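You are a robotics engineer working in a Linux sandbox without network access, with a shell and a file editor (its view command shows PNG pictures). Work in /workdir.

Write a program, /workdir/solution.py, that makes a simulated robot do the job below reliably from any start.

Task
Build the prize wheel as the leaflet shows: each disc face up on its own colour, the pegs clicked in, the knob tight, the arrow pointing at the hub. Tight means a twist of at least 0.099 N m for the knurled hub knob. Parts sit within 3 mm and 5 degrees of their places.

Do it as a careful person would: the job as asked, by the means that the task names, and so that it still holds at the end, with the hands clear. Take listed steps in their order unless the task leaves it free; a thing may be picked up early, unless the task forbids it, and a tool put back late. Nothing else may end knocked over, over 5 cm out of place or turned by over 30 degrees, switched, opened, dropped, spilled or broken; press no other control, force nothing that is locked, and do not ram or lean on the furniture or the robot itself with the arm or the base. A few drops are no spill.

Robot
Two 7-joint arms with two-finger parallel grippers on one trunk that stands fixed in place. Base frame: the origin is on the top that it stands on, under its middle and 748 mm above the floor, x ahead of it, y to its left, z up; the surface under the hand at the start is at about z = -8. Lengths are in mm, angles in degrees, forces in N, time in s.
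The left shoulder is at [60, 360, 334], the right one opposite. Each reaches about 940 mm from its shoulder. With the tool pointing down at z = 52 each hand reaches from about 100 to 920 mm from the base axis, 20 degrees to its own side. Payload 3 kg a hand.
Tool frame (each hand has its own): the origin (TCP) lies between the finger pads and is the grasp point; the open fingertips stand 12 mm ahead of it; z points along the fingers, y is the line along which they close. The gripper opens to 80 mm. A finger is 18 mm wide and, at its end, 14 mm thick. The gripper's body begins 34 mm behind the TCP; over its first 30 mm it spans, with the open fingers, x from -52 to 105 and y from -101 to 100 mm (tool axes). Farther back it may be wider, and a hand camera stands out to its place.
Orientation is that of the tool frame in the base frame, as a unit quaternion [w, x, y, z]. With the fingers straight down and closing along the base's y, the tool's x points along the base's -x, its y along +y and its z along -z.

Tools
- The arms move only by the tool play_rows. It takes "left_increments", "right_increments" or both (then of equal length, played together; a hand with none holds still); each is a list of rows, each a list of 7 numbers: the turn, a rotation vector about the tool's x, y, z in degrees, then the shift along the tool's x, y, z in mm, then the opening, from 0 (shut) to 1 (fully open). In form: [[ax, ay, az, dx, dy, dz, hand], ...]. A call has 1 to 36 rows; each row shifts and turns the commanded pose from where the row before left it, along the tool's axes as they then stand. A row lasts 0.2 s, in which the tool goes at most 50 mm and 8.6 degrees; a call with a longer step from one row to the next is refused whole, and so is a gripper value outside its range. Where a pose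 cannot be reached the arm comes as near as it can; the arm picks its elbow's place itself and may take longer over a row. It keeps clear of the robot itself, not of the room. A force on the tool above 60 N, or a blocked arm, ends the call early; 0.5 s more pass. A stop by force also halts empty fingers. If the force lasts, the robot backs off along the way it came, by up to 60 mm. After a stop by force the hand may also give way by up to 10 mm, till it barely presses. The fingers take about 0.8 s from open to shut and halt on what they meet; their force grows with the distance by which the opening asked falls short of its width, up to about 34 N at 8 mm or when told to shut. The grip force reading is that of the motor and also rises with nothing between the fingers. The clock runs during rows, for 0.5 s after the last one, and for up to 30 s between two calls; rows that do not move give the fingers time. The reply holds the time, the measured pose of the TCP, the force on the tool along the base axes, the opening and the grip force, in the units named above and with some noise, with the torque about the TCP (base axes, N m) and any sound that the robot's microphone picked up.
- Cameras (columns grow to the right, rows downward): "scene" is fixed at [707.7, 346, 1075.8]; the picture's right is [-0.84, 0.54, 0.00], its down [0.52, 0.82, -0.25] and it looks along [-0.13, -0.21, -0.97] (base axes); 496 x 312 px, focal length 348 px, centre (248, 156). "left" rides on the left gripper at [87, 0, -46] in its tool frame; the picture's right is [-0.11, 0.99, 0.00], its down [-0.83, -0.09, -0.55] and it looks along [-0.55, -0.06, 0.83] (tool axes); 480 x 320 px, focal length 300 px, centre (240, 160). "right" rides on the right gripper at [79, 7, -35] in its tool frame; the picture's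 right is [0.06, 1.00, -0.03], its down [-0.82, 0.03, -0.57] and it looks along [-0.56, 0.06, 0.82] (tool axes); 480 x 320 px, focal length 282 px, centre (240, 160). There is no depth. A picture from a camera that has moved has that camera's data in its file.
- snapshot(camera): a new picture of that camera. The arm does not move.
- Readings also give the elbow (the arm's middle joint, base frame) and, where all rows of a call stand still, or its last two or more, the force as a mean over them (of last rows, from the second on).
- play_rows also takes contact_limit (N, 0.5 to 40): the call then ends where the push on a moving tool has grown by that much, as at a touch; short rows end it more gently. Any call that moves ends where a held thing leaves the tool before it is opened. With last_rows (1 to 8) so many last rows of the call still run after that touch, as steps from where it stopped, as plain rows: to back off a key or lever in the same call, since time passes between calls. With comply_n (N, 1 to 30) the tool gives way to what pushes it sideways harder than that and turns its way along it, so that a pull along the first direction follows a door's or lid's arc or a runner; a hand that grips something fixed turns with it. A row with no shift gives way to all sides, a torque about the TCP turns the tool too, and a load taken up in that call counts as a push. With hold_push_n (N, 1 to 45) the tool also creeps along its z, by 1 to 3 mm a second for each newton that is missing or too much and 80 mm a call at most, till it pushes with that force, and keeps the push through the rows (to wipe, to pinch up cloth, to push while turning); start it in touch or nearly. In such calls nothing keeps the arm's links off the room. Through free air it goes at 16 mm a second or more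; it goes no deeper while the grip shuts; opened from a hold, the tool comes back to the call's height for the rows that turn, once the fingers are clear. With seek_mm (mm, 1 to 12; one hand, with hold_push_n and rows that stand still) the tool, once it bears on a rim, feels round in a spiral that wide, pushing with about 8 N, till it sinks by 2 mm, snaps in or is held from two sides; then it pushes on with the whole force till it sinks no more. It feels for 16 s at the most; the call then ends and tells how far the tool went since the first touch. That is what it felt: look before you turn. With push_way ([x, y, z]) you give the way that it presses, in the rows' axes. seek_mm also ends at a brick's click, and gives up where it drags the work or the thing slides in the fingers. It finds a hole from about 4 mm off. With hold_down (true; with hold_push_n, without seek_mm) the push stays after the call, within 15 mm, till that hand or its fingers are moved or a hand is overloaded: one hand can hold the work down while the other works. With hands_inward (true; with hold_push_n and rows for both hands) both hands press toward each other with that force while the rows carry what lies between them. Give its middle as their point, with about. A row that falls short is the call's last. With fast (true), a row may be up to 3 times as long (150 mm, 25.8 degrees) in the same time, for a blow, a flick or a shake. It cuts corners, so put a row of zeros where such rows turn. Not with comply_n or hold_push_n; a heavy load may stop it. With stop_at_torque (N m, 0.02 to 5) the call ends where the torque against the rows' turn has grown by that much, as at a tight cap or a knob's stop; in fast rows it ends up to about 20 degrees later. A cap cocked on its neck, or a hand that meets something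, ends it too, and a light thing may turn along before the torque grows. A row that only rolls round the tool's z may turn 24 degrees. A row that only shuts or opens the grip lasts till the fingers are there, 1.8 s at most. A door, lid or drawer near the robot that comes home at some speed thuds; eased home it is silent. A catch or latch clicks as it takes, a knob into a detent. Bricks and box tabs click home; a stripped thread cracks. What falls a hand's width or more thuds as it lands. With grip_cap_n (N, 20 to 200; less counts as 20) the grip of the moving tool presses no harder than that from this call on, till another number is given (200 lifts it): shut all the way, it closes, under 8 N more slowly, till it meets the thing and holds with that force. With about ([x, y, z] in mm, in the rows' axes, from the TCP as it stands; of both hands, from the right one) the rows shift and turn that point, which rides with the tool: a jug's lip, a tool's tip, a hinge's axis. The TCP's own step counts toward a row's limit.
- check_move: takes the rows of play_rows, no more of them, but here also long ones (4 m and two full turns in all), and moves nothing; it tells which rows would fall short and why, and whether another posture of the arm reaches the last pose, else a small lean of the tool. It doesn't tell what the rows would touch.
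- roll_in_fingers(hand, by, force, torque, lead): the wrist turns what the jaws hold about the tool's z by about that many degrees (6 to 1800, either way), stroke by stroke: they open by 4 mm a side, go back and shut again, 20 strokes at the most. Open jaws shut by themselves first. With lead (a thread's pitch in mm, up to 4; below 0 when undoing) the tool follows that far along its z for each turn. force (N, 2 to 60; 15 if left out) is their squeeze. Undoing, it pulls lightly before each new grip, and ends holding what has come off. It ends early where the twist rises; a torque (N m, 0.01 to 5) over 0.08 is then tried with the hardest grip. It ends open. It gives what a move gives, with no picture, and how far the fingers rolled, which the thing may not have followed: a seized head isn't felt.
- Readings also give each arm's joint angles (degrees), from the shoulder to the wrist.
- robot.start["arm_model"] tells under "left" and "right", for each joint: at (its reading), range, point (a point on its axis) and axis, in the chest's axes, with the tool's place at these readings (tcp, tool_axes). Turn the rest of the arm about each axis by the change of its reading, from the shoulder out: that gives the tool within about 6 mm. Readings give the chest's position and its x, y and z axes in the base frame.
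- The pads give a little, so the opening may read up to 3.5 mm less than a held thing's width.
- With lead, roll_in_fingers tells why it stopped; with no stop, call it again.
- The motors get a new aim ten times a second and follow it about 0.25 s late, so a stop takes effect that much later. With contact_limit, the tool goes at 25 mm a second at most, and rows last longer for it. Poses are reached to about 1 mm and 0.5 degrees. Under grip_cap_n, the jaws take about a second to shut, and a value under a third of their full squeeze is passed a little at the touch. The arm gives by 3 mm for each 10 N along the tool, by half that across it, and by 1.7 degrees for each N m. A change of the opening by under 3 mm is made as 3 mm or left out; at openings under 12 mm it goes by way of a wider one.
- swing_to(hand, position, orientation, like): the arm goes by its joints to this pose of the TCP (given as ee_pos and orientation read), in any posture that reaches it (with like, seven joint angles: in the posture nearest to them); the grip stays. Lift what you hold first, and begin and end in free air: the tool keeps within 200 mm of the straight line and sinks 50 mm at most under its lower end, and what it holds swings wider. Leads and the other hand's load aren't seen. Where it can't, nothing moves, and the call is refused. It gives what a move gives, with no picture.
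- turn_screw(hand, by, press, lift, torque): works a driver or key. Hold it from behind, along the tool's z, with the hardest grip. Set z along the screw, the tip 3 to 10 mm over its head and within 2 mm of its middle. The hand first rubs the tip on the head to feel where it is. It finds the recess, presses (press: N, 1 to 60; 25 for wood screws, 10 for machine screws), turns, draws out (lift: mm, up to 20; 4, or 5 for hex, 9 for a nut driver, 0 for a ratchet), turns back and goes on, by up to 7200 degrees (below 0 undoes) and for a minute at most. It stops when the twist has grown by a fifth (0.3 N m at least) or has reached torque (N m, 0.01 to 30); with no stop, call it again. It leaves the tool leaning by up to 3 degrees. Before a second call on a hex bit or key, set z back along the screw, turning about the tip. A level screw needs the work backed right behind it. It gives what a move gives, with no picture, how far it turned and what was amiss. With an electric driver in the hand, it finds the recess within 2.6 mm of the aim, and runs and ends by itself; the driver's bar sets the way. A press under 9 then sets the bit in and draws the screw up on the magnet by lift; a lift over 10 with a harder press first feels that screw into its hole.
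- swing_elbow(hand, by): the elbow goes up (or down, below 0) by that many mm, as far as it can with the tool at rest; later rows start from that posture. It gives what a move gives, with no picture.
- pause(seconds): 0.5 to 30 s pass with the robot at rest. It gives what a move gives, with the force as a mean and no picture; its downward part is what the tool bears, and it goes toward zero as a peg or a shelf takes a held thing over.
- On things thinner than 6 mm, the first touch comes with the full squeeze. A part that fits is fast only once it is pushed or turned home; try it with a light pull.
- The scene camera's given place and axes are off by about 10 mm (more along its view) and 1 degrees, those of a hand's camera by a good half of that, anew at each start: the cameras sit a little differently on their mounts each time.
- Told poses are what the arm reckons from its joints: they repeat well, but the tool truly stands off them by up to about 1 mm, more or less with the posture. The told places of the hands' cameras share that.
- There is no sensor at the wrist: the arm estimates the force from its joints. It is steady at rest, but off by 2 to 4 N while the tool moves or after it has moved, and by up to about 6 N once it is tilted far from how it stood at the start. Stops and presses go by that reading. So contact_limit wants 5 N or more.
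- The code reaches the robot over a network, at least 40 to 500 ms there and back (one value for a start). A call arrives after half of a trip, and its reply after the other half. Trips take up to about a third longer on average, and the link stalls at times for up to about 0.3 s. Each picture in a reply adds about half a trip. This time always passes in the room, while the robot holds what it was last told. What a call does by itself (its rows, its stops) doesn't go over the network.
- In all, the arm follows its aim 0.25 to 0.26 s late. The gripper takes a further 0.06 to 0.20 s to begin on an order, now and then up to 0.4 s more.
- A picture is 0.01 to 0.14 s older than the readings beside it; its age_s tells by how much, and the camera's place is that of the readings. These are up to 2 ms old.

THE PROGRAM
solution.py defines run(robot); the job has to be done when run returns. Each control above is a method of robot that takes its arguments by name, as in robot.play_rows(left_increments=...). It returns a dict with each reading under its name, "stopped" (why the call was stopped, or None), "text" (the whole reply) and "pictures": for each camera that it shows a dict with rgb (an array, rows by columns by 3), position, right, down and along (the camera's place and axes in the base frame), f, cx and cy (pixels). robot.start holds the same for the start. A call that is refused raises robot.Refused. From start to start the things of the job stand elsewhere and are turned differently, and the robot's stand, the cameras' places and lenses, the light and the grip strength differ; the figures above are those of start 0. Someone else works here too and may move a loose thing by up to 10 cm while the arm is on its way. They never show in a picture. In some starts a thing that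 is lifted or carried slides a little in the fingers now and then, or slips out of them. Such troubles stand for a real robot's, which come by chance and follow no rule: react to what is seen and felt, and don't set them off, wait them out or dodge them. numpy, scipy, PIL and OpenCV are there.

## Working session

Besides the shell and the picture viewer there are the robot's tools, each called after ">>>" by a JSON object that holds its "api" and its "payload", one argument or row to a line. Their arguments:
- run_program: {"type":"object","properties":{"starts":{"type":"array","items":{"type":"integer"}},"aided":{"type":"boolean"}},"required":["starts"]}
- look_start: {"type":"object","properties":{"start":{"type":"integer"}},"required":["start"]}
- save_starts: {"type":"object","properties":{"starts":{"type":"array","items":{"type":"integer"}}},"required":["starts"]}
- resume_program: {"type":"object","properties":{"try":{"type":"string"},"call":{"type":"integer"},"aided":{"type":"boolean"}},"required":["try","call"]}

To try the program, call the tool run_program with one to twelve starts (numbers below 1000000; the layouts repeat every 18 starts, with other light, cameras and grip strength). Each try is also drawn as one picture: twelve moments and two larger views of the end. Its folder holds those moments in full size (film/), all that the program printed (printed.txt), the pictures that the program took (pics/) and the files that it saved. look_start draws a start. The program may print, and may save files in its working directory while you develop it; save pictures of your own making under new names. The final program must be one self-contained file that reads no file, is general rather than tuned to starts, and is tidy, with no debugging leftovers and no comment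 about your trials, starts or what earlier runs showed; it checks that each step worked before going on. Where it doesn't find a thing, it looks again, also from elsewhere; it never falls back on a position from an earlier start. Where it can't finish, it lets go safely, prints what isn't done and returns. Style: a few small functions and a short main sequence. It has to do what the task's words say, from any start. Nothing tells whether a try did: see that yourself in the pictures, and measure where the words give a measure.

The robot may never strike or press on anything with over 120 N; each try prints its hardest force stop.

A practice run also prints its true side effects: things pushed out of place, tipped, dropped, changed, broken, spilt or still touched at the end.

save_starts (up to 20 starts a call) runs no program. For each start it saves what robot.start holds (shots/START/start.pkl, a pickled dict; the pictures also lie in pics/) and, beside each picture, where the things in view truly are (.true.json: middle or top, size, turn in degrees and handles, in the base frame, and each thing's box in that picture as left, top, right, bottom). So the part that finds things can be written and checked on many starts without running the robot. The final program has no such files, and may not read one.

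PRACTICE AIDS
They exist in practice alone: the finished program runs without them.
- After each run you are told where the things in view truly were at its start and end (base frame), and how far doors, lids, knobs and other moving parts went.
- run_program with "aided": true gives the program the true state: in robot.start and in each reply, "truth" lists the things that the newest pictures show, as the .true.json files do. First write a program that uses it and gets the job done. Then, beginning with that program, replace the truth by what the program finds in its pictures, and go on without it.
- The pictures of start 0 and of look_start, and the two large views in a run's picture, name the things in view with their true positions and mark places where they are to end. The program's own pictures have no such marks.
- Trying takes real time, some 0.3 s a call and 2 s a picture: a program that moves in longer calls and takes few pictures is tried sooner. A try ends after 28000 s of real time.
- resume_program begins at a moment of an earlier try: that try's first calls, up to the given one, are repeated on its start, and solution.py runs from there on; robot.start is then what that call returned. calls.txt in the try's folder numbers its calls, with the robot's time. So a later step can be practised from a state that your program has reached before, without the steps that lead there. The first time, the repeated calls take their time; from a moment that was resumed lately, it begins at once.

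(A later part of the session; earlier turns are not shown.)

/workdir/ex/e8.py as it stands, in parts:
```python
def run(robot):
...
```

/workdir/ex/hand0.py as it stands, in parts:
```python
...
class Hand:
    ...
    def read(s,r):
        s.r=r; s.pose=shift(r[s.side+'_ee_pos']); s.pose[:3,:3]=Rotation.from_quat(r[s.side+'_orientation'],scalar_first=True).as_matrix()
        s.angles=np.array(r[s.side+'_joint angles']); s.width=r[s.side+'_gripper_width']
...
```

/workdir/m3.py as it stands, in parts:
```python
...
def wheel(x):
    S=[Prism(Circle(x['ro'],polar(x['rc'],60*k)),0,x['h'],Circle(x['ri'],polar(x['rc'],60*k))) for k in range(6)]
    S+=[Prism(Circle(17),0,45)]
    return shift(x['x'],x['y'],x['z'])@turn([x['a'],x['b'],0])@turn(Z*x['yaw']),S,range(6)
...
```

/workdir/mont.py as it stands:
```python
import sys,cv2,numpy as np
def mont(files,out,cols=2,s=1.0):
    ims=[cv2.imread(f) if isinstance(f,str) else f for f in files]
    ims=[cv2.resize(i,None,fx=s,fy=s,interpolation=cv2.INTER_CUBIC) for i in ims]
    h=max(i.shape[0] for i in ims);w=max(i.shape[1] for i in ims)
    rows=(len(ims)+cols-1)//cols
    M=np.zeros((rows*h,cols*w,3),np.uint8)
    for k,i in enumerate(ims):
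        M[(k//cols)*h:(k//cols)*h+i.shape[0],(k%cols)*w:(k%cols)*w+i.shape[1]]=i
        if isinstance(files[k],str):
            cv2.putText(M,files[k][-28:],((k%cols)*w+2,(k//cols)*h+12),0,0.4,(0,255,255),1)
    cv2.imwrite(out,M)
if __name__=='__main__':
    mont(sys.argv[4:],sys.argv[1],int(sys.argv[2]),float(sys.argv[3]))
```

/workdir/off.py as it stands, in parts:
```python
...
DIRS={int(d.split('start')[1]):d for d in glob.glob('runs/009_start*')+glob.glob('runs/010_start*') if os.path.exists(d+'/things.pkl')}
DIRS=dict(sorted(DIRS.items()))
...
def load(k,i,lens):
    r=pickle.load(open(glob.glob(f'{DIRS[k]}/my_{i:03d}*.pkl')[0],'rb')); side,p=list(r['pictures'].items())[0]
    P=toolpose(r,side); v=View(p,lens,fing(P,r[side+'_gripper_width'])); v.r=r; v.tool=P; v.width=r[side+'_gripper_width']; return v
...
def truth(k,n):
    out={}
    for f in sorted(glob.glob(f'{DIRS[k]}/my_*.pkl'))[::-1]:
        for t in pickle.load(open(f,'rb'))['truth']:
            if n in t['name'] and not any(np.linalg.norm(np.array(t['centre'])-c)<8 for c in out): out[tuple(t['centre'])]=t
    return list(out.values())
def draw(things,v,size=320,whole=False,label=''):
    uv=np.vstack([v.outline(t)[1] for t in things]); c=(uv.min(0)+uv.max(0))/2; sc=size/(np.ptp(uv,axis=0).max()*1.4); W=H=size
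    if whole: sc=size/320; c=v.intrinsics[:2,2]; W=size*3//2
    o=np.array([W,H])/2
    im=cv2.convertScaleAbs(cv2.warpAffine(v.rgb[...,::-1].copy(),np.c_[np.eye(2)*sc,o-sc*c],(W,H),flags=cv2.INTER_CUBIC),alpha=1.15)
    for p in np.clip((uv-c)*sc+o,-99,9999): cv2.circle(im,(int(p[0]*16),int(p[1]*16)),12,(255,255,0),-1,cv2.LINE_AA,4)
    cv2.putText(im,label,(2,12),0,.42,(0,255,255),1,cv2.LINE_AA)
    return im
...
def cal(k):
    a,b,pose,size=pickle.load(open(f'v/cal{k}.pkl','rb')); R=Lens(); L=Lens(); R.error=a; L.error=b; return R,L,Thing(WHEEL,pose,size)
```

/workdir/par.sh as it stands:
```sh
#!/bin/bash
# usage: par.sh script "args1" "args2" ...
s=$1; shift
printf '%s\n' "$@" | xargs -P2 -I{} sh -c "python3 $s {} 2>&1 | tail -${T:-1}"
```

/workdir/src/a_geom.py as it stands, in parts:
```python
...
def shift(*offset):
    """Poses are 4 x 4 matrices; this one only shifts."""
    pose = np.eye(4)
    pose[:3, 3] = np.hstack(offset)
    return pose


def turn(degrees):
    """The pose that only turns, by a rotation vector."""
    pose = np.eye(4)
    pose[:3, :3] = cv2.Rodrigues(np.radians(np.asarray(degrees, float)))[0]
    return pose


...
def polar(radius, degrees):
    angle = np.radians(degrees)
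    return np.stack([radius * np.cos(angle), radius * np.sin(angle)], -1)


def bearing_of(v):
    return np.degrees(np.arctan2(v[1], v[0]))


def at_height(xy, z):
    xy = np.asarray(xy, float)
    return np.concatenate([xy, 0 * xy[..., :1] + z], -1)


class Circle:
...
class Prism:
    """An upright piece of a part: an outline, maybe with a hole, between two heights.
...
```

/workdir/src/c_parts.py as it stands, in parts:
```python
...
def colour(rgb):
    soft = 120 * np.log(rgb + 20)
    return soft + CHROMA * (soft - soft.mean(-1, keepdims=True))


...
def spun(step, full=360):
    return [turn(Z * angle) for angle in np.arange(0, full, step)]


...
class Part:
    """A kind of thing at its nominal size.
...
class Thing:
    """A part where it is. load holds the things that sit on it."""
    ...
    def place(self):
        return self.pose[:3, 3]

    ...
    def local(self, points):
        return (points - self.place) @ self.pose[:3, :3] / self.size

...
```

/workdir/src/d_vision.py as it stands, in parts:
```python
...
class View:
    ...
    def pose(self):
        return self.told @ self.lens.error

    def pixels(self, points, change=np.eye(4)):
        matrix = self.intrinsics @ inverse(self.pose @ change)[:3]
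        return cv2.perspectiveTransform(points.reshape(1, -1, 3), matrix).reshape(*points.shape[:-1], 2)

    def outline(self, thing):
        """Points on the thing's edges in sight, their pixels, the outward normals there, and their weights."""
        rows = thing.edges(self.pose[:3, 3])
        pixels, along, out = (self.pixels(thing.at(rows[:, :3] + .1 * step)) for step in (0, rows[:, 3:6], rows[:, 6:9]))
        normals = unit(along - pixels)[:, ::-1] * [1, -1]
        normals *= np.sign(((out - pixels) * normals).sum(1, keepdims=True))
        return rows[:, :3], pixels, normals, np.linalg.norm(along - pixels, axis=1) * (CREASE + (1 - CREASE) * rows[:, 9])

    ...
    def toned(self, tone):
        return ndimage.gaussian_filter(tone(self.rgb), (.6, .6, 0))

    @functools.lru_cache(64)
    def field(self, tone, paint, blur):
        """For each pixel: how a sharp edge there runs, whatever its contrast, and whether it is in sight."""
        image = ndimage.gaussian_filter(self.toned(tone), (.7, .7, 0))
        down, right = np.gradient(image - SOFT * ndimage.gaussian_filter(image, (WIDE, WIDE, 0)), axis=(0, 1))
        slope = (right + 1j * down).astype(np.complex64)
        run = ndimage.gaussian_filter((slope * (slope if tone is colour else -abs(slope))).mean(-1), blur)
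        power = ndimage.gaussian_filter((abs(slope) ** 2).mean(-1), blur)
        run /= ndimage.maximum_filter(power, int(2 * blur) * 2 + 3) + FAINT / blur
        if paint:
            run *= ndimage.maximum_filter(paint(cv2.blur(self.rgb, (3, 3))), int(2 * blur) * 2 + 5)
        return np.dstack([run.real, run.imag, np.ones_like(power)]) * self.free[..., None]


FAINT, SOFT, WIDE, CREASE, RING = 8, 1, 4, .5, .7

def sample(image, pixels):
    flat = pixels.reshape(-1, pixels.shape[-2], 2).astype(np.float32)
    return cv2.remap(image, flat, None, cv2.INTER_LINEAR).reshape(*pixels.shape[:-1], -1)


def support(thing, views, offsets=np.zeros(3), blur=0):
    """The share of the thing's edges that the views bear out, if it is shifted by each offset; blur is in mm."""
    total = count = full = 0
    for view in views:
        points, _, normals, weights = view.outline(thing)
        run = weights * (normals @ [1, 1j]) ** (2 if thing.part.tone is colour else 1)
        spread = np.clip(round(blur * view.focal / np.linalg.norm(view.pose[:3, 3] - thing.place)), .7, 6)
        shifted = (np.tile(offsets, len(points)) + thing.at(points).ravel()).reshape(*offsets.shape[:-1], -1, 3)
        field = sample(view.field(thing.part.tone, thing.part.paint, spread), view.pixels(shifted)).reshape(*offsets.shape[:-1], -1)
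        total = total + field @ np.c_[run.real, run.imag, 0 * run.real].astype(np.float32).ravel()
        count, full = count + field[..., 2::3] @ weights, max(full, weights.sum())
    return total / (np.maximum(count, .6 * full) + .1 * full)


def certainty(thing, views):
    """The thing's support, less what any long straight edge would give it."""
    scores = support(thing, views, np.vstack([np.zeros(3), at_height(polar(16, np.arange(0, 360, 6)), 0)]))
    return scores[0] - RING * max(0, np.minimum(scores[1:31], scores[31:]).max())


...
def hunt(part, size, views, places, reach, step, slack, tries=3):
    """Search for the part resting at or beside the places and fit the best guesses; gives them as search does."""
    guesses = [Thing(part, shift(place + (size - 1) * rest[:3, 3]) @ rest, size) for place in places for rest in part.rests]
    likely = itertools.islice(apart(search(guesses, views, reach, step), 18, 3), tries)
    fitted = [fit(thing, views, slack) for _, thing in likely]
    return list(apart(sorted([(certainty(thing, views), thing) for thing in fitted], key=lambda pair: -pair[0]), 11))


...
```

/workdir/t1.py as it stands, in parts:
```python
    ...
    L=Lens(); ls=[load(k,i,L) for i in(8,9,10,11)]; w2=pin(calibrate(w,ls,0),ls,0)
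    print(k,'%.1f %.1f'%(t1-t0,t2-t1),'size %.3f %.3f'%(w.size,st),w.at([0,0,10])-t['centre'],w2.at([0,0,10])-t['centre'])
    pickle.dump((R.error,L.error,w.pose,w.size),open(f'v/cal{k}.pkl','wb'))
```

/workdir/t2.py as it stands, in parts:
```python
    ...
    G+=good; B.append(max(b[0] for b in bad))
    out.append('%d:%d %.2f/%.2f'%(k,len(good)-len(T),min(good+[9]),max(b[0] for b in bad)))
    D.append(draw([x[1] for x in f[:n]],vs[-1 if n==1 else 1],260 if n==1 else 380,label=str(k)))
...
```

```bash
cd /workdir && cat >> src/d_vision.py <<'E'


def paints_of(wheel, views):
    """For each field of the wheel, a function that tells which pixels have its colour."""
    spots = wheel.at(at_height(RINGS[:, None] + polar(12, np.arange(0, 360, 20)), 0))
    fields = np.median(np.concatenate([sample(view.rgb, view.pixels(spots)) for view in views], 1), 1)
    hues, strengths, _ = cv2.cvtColor(fields[None], cv2.COLOR_RGB2HSV)[0].T

    def paint(index, rgb):
        hsv = cv2.cvtColor(rgb, cv2.COLOR_RGB2HSV)
        off = abs((hsv[..., :1] - hues + 180) % 360 - 180)
        strong = np.clip((hsv[..., 1] / strengths[index] - .65) / .15, 0, 1)
        return strong * (off.argmin(-1) == index) * (off[..., index] < 30)

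    return hues, [functools.partial(paint, index) for index in range(6)]
E
cat > t6.py <<'E'
from off import *
N='red yellow green orange blue purple'.split(); D=[]
for k in DIRS:
    R,L,w=cal(k); t=truth(k,'six')[0]; w.pose=shift(w.place)@turn(Z*t['yaw']); s=w.size; table=w.place[2]-20*s
    hues,paints=paints_of(w,[load(k,i,L) for i in (8,9,10,11)])
    vs=[load(k,i,L) for i in (12,13,14,15)]; t0=time.time(); out=[]
    places=[np.array([x,y,z]) for x in(300,420,540,660) for y in range(200,570,120) for z in(table,table+12*s)]
    for n,p in list(zip(N,paints))+[('arrow',paints[0])]:
        part=replace(ARROW if n=='arrow' else DISC,paint=p)
        if n=='arrow': vs.append(load(k,19,L)); part.rests=spun(10)
        f=hunt(part,s,vs,places,70,4,(3,3,3,10,10,8),4); sc,b=f[0]
        T=truth(k,n+' p'+('o' if n=='arrow' else 'r')); e=b.at([9.5,0,6] if n=='arrow' else [0,0,7.5])-T[0]['centre'] if T else 0*Z
        out.append('%.2f/%.2f'%(sc,f[1][0] if len(f)>1 else 0))
        if np.linalg.norm(e)>3 or T and (T[0]['tilt']>3 or abs(T[0]['tilt']-b.tilt)>6):
            v=min(vs[1:],key=lambda v:np.linalg.norm(v.pixels(b.place)-[240,140])); D.append(draw([b],v,190,label='%d %s %d/%d'%(k,e.round(),b.tilt,T[0]['tilt'])))
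    print(k,'%.1f'%(time.time()-t0),*out)
mont(D,'v/a.png',10)
E
python3 t6.py
```

```text
Traceback (most recent call last):
  File "/workdir/t6.py", line 11, in <module>
    f=hunt(part,s,vs,places,70,4,(3,3,3,10,10,8),4); sc,b=f[0]
                                                          ~^^^
IndexError: list index out of range
```

View /workdir/v/a.png

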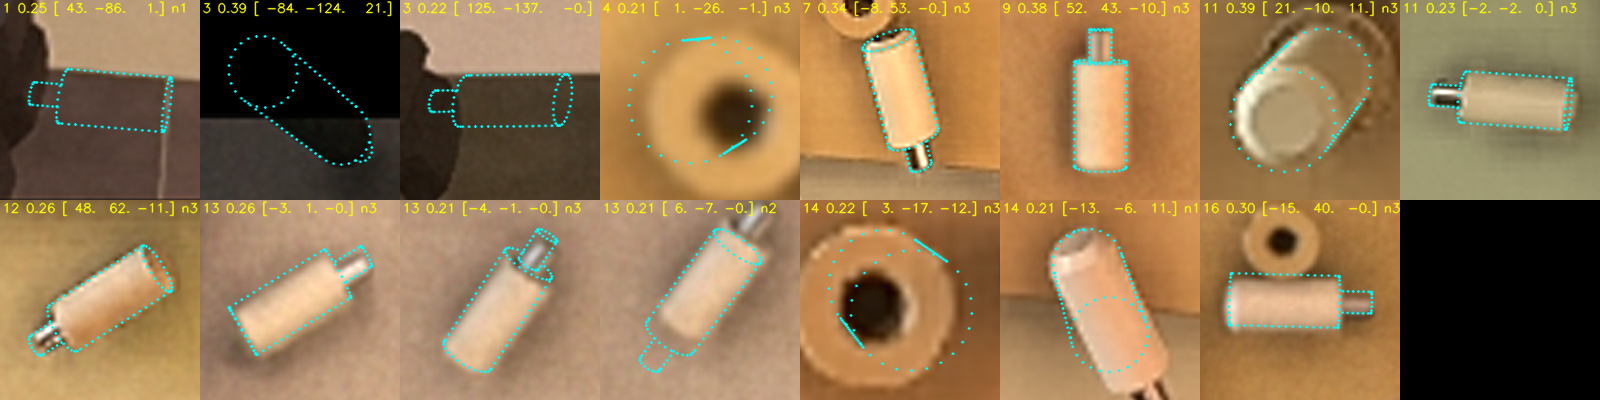

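```bash
cd /workdir && sed -i 's/; sc,b=f\[0\]$/\n        if not f: out.append("none"); continue\n        sc,b=f[0]/' t6.py && python3 t6.py 2>&1 | tail -14
```

```text
1 21.2 0.63/0.00 0.57/0.23 0.69/0.00 0.60/0.23 none 0.50/0.00 0.49/0.00
2 20.6 0.72/0.00 0.48/0.11 0.58/0.00 0.65/0.20 0.40/0.00 0.62/0.00 0.41/0.08
3 23.1 0.66/0.45 0.57/0.21 0.73/0.00 0.30/0.23 0.11/0.00 0.62/0.00 0.56/0.00
4 25.9 0.46/0.00 0.61/0.18 0.43/0.00 0.68/0.10 0.71/0.00 0.52/0.05 0.42/0.00
6 26.3 0.46/0.12 0.74/0.10 0.38/0.00 0.54/0.50 0.55/0.00 0.65/0.00 0.49/0.10
7 21.1 0.68/0.00 0.56/0.18 0.62/0.00 0.60/0.59 0.50/0.00 0.48/0.00 0.39/0.01
9 28.4 0.50/0.12 0.59/0.25 0.65/0.00 0.64/0.55 0.61/0.00 0.55/0.00 0.02/0.01
10 25.7 0.51/0.19 0.73/0.00 0.79/0.00 0.67/0.46 0.44/0.00 0.71/0.00 0.51/0.03
11 32.5 0.41/0.00 0.71/0.10 0.70/0.00 0.36/0.34 0.49/0.00 0.58/0.00 0.49/0.01
12 35.1 0.70/0.00 0.67/0.23 0.71/0.00 0.58/0.57 0.52/0.00 0.74/0.00 0.43/0.00
13 28.2 0.68/0.45 0.34/0.16 0.74/0.00 0.31/0.29 0.31/0.00 0.54/0.06 0.48/0.00
14 25.7 0.53/0.08 0.66/0.10 0.73/0.00 0.61/0.43 0.14/0.00 0.49/0.08 0.46/0.00
16 31.5 0.64/0.10 0.43/0.24 0.62/0.00 0.55/0.49 0.26/0.00 0.54/0.00 0.38/0.01
```

```bash
cd /workdir && python3 - <<'E'
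s=open('src/d_vision.py').read()
s=s.replace("def field(self, tone, paint, blur)","def field(self, tone, blur)").replace("view.field(thing.part.tone, thing.part.paint, spread)","view.field(thing.part.tone, spread)")
s=s.replace('''        if paint:
            run *= ndimage.maximum_filter(paint(cv2.blur(self.rgb, (3, 3))), int(2 * blur) * 2 + 5)
''','')
s=s.replace('''def certainty(''','''def painted(thing, views):
    """How surely the thing has its part's colour, judged just inside its outline."""
    colours = []
    for view in views:
        _, pixels, normals, _ = view.outline(thing)
        inside = pixels - 3 * normals
        colours.append(sample(view.rgb, inside)[sample(view.free, inside)[:, 0] > .5])
    colours = np.vstack(colours)
    return min(1, (thing.part.paint(colours).mean() / .5) ** 2) if len(colours) else 0


def certainty(''')
s=s.replace('''    return scores[0] - RING * max(0, np.minimum(scores[1:31], scores[31:]).max())
''','''    score = scores[0] - RING * max(0, np.minimum(scores[1:31], scores[31:]).max())
    return score * painted(thing, views) if thing.part.paint else score
''')
a=s.index("    def paint(index")
s=s[:a]+'''    def paint(index, colours):
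        hue, strength, _ = cv2.cvtColor(colours[None], cv2.COLOR_RGB2HSV)[0].T
        off = abs((hue[:, None] - hues + 180) % 360 - 180)
        return (off.argmin(1) == index) & (off[:, index] < 35) & (strength > .7 * strengths[index] ** 3)

    return hues, [functools.partial(paint, index) for index in range(6)]
'''
s=s.replace("        image = ndimage.gaussian_filter(self.toned(tone), (.7, .7, 0))\n        down, right = np.gradient(image - SOFT * ndimage.gaussian_filter(image, (WIDE, WIDE, 0)), axis=(0, 1))\n",
"        down, right = np.gradient(blurred(self.toned(tone), .7) - blurred(self.toned(tone), 4), axis=(0, 1))\n")
s=s.replace("ndimage.gaussian_filter(tone(self.rgb), (.6, .6, 0))","blurred(tone(self.rgb), .6)")
s=s.replace('''        run = ndimage.gaussian_filter((slope * (slope if tone is colour else -abs(slope))).mean(-1), blur)
        power = ndimage.gaussian_filter((abs(slope) ** 2).mean(-1), blur)
        run /= ndimage.maximum_filter(power, int(2 * blur) * 2 + 3) + FAINT / blur
        return np.dstack([run.real, run.imag, np.ones_like(power)]) * self.free[..., None]
''','''        run = (slope * (slope if tone is colour else -abs(slope))).mean(-1)
        field = blurred(np.dstack([run.real, run.imag, (abs(slope) ** 2).mean(-1)]), blur)
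        field[..., 2] = ndimage.maximum_filter(field[..., 2], int(2 * blur) * 2 + 3) + FAINT / blur
        return field * (self.free / field[..., 2])[..., None]
''')
s=s.replace("FAINT, SOFT, WIDE, CREASE, RING = 8, 1, 4, .5, .7",'''FAINT, CREASE, RING = 8, .5, .7


def blurred(image, spread):
    return cv2.GaussianBlur(image, (0, 0), spread).reshape(image.shape)''')
open('src/d_vision.py','w').write(s)
E
cat > t6.py <<'E'
from off import *
N='red yellow green orange blue purple'.split(); D=[]
for k in DIRS:
    R,L,w=cal(k); t=truth(k,'six')[0]; w.pose=shift(w.place)@turn(Z*t['yaw']); s=w.size; table=w.place[2]-20*s
    hues,paints=paints_of(w,[load(k,i,L) for i in (8,9,10,11)])
    vs=[load(k,i,L) for i in (12,13,14,15)]; t0=time.time(); out=[]
    places=[np.array([x,y,z]) for x in(300,420,540,660) for y in range(200,570,120) for z in(table,table+12*s)]
    discs=hunt(DISC,s,vs,places,64,4,(3,3,3,10,10,8),24); t1=time.time()
    for n,p in list(zip(N,paints))+[('arrow',paints[0])]:
        part=replace(ARROW if n=='arrow' else DISC,paint=p)
        if n=='arrow': vs.append(load(k,19,L)); part.rests=spun(10); f=hunt(part,s,vs,places,64,4,(3,3,3,10,10,8),6)
        else: f=sorted([(certainty(replace(d,part=part),vs),d) for _,d in discs],key=lambda x:-x[0])
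        sc,b=f[0]
        T=truth(k,n+' p'+('o' if n=='arrow' else 'r')); e=b.at([9.5,0,6] if n=='arrow' else [0,0,7.5])-T[0]['centre'] if T else 0*Z
        out.append('%.2f/%.2f'%(sc,f[1][0] if len(f)>1 else 0))
        if np.linalg.norm(e)>3 or T and (T[0]['tilt']>3 or abs(T[0]['tilt']-b.tilt)>6):
            v=min(vs[1:],key=lambda v:np.linalg.norm(v.pixels(b.place)-[240,140])); D.append(draw([b],v,190,label='%d %s %d/%d'%(k,e.round(),b.tilt,T[0]['tilt'])))
    print(k,'%.1f %.1f'%(t1-t0,time.time()-t1),*out)
mont(D,'v/a.png',10)
E
python3 t6.py 2>&1 | tail -14
```

```text
1 1.2 24.8 0.62/0.05 0.56/0.15 0.69/0.00 0.63/0.00 0.68/0.03 0.56/0.02 0.49/0.00
2 1.2 25.8 0.70/0.00 0.46/0.04 0.57/0.00 0.64/0.13 0.52/0.00 0.60/0.00 0.39/0.00
3 1.2 21.4 0.69/0.57 0.59/0.24 0.72/0.00 0.08/0.00 0.70/0.00 0.72/0.00 0.54/0.00
4 1.1 24.1 0.42/0.02 0.59/0.29 0.48/0.00 0.65/0.11 0.67/0.00 0.65/0.04 0.42/0.00
6 1.2 22.1 0.50/0.03 0.73/0.01 0.64/0.00 0.50/0.08 0.65/0.00 0.70/0.01 0.48/0.00
7 1.0 22.1 0.66/0.00 0.58/0.00 0.59/0.00 0.59/0.00 0.71/0.00 0.69/0.00 0.49/0.00
9 1.1 21.4 0.56/0.03 0.58/0.01 0.63/0.00 0.63/0.07 0.60/0.00 0.62/0.00 0.02/0.00
10 1.1 19.3 0.50/0.00 0.72/0.00 0.77/0.00 0.67/0.00 0.53/0.00 0.72/0.00 0.50/0.00
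11 1.1 19.4 0.59/0.00 0.69/0.00 0.69/0.00 0.41/0.00 0.62/0.00 0.66/0.01 0.49/0.00
12 1.1 22.7 0.68/0.03 0.66/0.04 0.69/0.00 0.56/0.11 0.70/0.00 0.72/0.02 0.43/0.00
13 1.1 20.0 0.70/0.63 0.60/0.39 0.72/0.00 0.08/0.04 0.56/0.00 0.58/0.01 0.46/0.00
14 0.9 17.4 0.53/0.01 0.66/0.01 0.71/0.00 0.60/0.05 0.46/0.00 0.61/0.33 0.46/0.00
16 1.1 18.3 0.61/0.00 0.44/0.25 0.60/0.00 0.54/0.00 0.73/0.00 0.58/0.00 0.37/0.00
```

View /workdir/v/a.png

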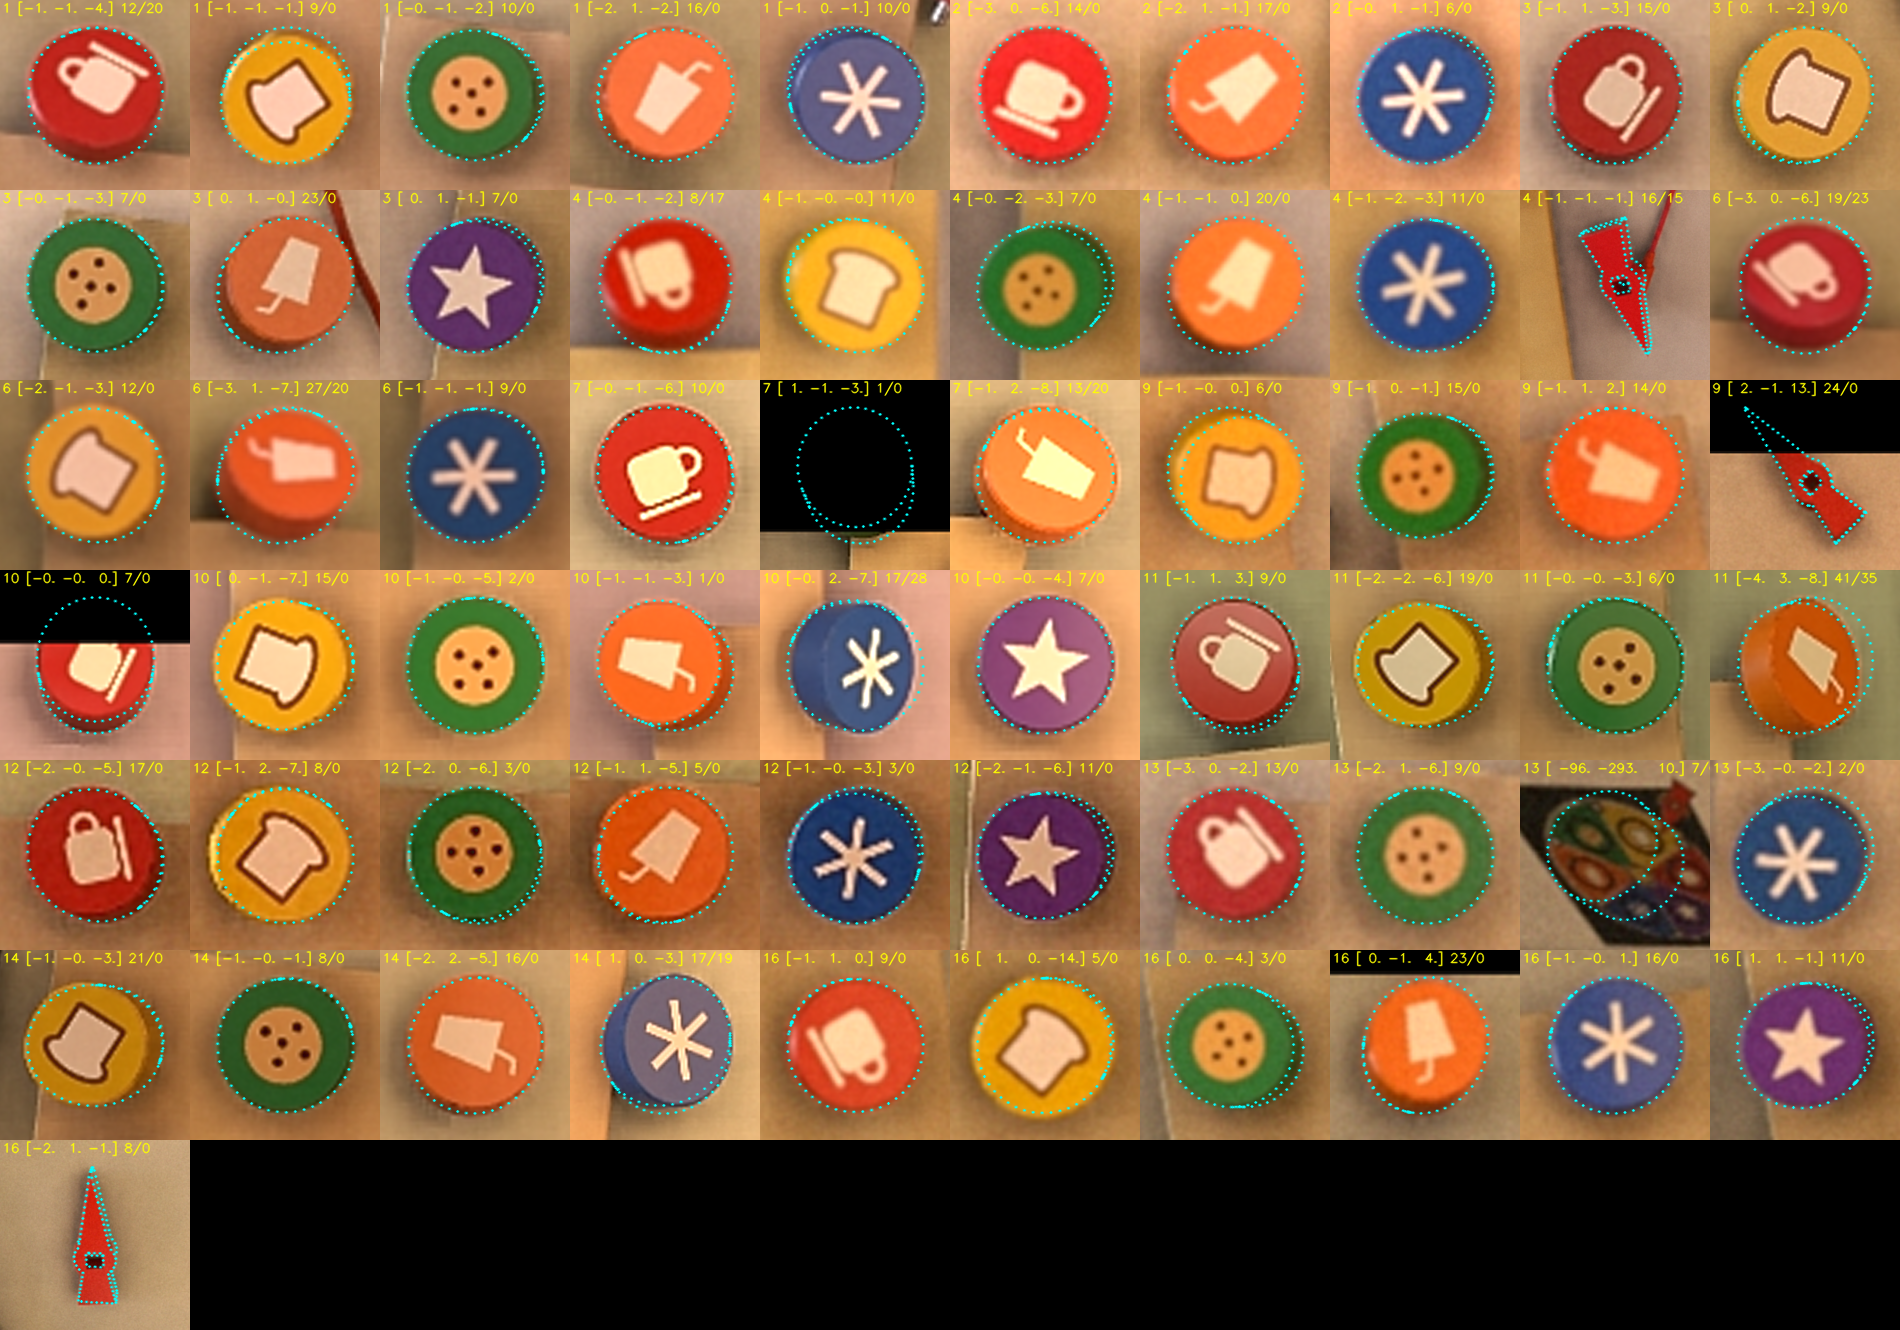

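```bash
cd /workdir && cat > t7.py <<'E'
from off import *
def hs(c):
    h=cv2.cvtColor((np.float32(c).reshape(1,-1,3)/255)**2.2,cv2.COLOR_RGB2HSV)[0]; return ' '.join('%3d/%2d'%((a+10)%360-10,min(99,b*100)) for a,b,_ in h)
N='red yellow green orange blue purple'.split()
for k in (1,2,3,6,9,13,14,16):
    R,L,w=cal(k); t=truth(k,'six')[0]; w.pose=shift(w.place)@turn(Z*t['yaw'])
    vs=[load(k,i,L) for i in (8,9,10,11)]
    P=w.at(at_height(RINGS[:,None]+polar(12,np.arange(0,360,20)),0))
    ref=np.median(np.concatenate([sample(v.rgb,v.pixels(P)) for v in vs],1),1)
    v=load(k,12,L); ds=[]
    for n in N:
        T=truth(k,n+' prize')
        ds.append(np.median(sample(v.rgb,v.pixels(np.array(T[0]['centre'])+at_height(polar(18,np.arange(0,360,20)),7))),0) if T else [0,0,0])
    wood=np.median(sample(v.rgb,v.pixels(np.array([540,350,0])+at_height(polar(50,np.arange(0,360,5)),7))),0)
    print('%2d'%k,hs(ref),' | ',hs(ds),' | ',hs(wood))
import json
for k in range(18):
    T={}
    for f in glob.glob(f'shots/{k}/pics/*.true.json')+glob.glob(f'shots/{k+18}/pics/*.true.json'):
        j=json.load(open(f))
        for t in (j if isinstance(j,list) else j['things']): T[t['name']]=t
    if k in DIRS:
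        for t in truth(k,''): T[t['name']]=t
    l=T.get('prize wheel leaflet'); S=T['prize wheel stand']; s=S['size'][0]/240
    c=lambda t:t.get('centre') or t.get('middle')
    print(k,l and (c(l),l['size'],l['yaw'],l['tilt'],l['foot_top_z']),'socket',(c(S)[:2]+polar(138.6*s,S['yaw']+45)).round(),'disc',min([c(t)[:2] for n,t in T.items() if 'disc' in n],key=sum))
E
python3 t7.py 2>&1 | tail -28
```

```text
 1   1/99  25/98 117/81   8/99 230/84 309/83  |    1/98  24/99 110/77   8/95 252/50 303/80  |   19/77
 2   1/97  20/99 105/78   6/99 228/76 323/81  |    0/97  20/99 100/80   6/97 228/83 329/79  |   17/81
 3   1/99  28/99 120/82  10/99 228/87 308/77  |    1/95  26/95 110/79   9/94 241/46 296/78  |   26/81
 6   1/99  25/99 115/85   8/99 225/85 314/78  |    0/97  21/96  71/77   8/96 226/73 338/66  |   21/84
 9   0/99  17/99 112/96   4/99 217/86 311/86  |    0/99  19/98 106/94   6/99 229/66 329/85  |   20/88
13   2/99  27/99 116/85   9/99 226/83 309/77  |    0/92  25/90 102/79   9/91 224/77 323/67  |   23/78
14   1/99  25/99 116/84   8/99 225/84 327/83  |    1/99  24/99 110/84   9/97 301/29 322/82  |   21/87
16   1/99  26/99 118/87   8/99 229/85 309/79  |    4/97  24/99 109/79   8/98 241/54 313/79  |   24/87
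0 None socket [403. 106.] disc [368.0, 284.0]
1 None socket [395. 134.] disc [411.0, 271.0]
2 None socket [425.  86.] disc [413.0, 192.0]
3 None socket [431. 221.] disc [412.0, 312.0]
4 ([202.0, 88.0, 127.0], [420.0, 193.0, 265.0], 88.0, 0, [-6.0, 260.0]) socket [418. 156.] disc [403.0, 294.0]
5 None socket [397. 180.] disc [411.0, 252.0]
6 None socket [529.  31.] disc [385.0, 309.0]
7 None socket [392. 133.] disc [469.0, 194.0]
8 None socket [436. 169.] disc [354.0, 206.0]
9 None socket [468. 180.] disc [443.0, 246.0]
10 None socket [332. 118.] disc [361.0, 254.0]
11 None socket [416. 119.] disc [332.0, 324.0]
12 None socket [409. 134.] disc [352.0, 271.0]
13 ([231.0, 75.0, 124.0], [420.0, 193.0, 265.0], 88.0, 0, [-9.0, 257.0]) socket [416. 193.] disc [393.0, 282.0]
14 None socket [411. 149.] disc [437.0, 217.0]
15 None socket [393. 180.] disc [394.0, 334.0]
16 None socket [368. 140.] disc [390.0, 247.0]
17 None socket [583. -44.] disc [384.0, 280.0]
```

```bash
cd /workdir && python3 - <<'E'
import pickle,glob
for f in sorted(glob.glob('runs/011_start0/my_00[45]*.pkl')):
    r=pickle.load(open(f,'rb')); print(r['left_ee_pos'],r['left_ft_force'],r['pictures']['left']['position'],r.get('heard'))
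E
```

```text
[585.1, -48.2, 58.4] [-3.2, 4.4, 31.2] [515.6   5.3 102.1] snap
[583.7, -41.0, 115.4] [0.1, 0.6, 0.3] [515.8  11.  162.9] None
```

```bash
cd /workdir && cat > t8.py <<'E'
from off import *
D=[]
CUP=Part('cup',[Prism(Circle(16.5),0,11,Circle(12.5),gap=2)],[np.eye(4)])
for k in DIRS:
    R,L,w=cal(k); s=w.size; table=w.place[2]-20*s
    vs=[load(k,i,R) for i in (0,1)]; t0=time.time()
    sc,S=hunt(STAND,s,vs,[np.array([480,60,table])],120,5,(5,5,0,0,0,3))[0]
    m=[(certainty(fit(Thing(MORTISE,S.pose@p@shift(*CORNER*s,0)@turn(45*Z),s),vs,(1,1,0,0,0,2)),vs),i) for i,p in enumerate(spun(90))]
    t=truth(k,'stand')[0]
    print(k,'stand %.2f'%sc,S.at([0,0,19.5])-t['centre'],'%.1f'%((bearing_of(S.pose[:2,0])+90*max(m)[1]-t['yaw']+180)%360-180),np.sort([x[0] for x in m])[-2:],end=' ')
    vs=[load(k,i,R) for i in (1,4,5)]
    sc,B=hunt(BOARD,s,vs,[np.r_[w.place[:2]+[40,0],table]],60,5,(5,5,0,0,0,3))[0]
    if B.pose[0,0]<0: B.pose=B.pose@turn(180*Z)
    c=hunt(CUP,s,vs,[B.at([120,-80,12])],30,2,(3,3,0))[0]
    print('rb %.2f'%sc,B.local(c[1].place)[:2].round(1),B.local(w.place)[:2].round(1),end=' ')
    vs=[load(k,i,L) for i in (12,13,14,15)]
    sc,B=hunt(BOARD,s,vs,[np.array([540,350,table])],100,5,(5,5,0,0,0,3))[0]
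    if B.pose[0,0]<0: B.pose=B.pose@turn(180*Z)
    G=np.array([(u,v) for u in(65,115) for v in(-90,-40,10)])
    H=[hunt(HOLDER,s,vs[1:3],[B.at([*g,12])],10,1.5,(3,3,0)) for g in G]
    print('lb %.2f'%sc,np.median([B.local(h[0][1].place)[:2]-g for h,g in zip(H,G) if h],0).round(1),'%.1f'%(time.time()-t0))
E
python3 t8.py 2>&1 | tail -14
```

```text
1 stand 0.40 [0.12 1.11 0.53] 0.0 [0.1  0.49] rb 0.21 [120.3 -75.5] [-44.6  -0.2] lb 0.21 [ 0.3 -0.5] 3.5
2 stand 0.34 [-0.51  1.22 -0.11] 0.1 [0.07 0.47] rb 0.14 [ 84.4 -75.8] [-81.4   0.1] lb 0.17 [-0.8 -0.6] 3.3
3 stand 0.35 [ 2.29 -0.74  0.37] -0.4 [0.1 0.4] rb 0.25 [119.4 -74.8] [-45.8  -0.9] lb 0.29 [-0.  -0.3] 3.2
4 stand 0.28 [0.2  1.21 0.35] 0.3 [0.09 0.48] Traceback (most recent call last):
  File "/workdir/t8.py", line 14, in <module>
    c=hunt(CUP,s,vs,[B.at([120,-80,12])],30,2,(3,3,0))[0]
      ~~~~~~~~~~~~~~~~~~~~~~~~~~~~~~~~~~~~~~~~~~~~~~~~^^^
IndexError: list index out of range
```

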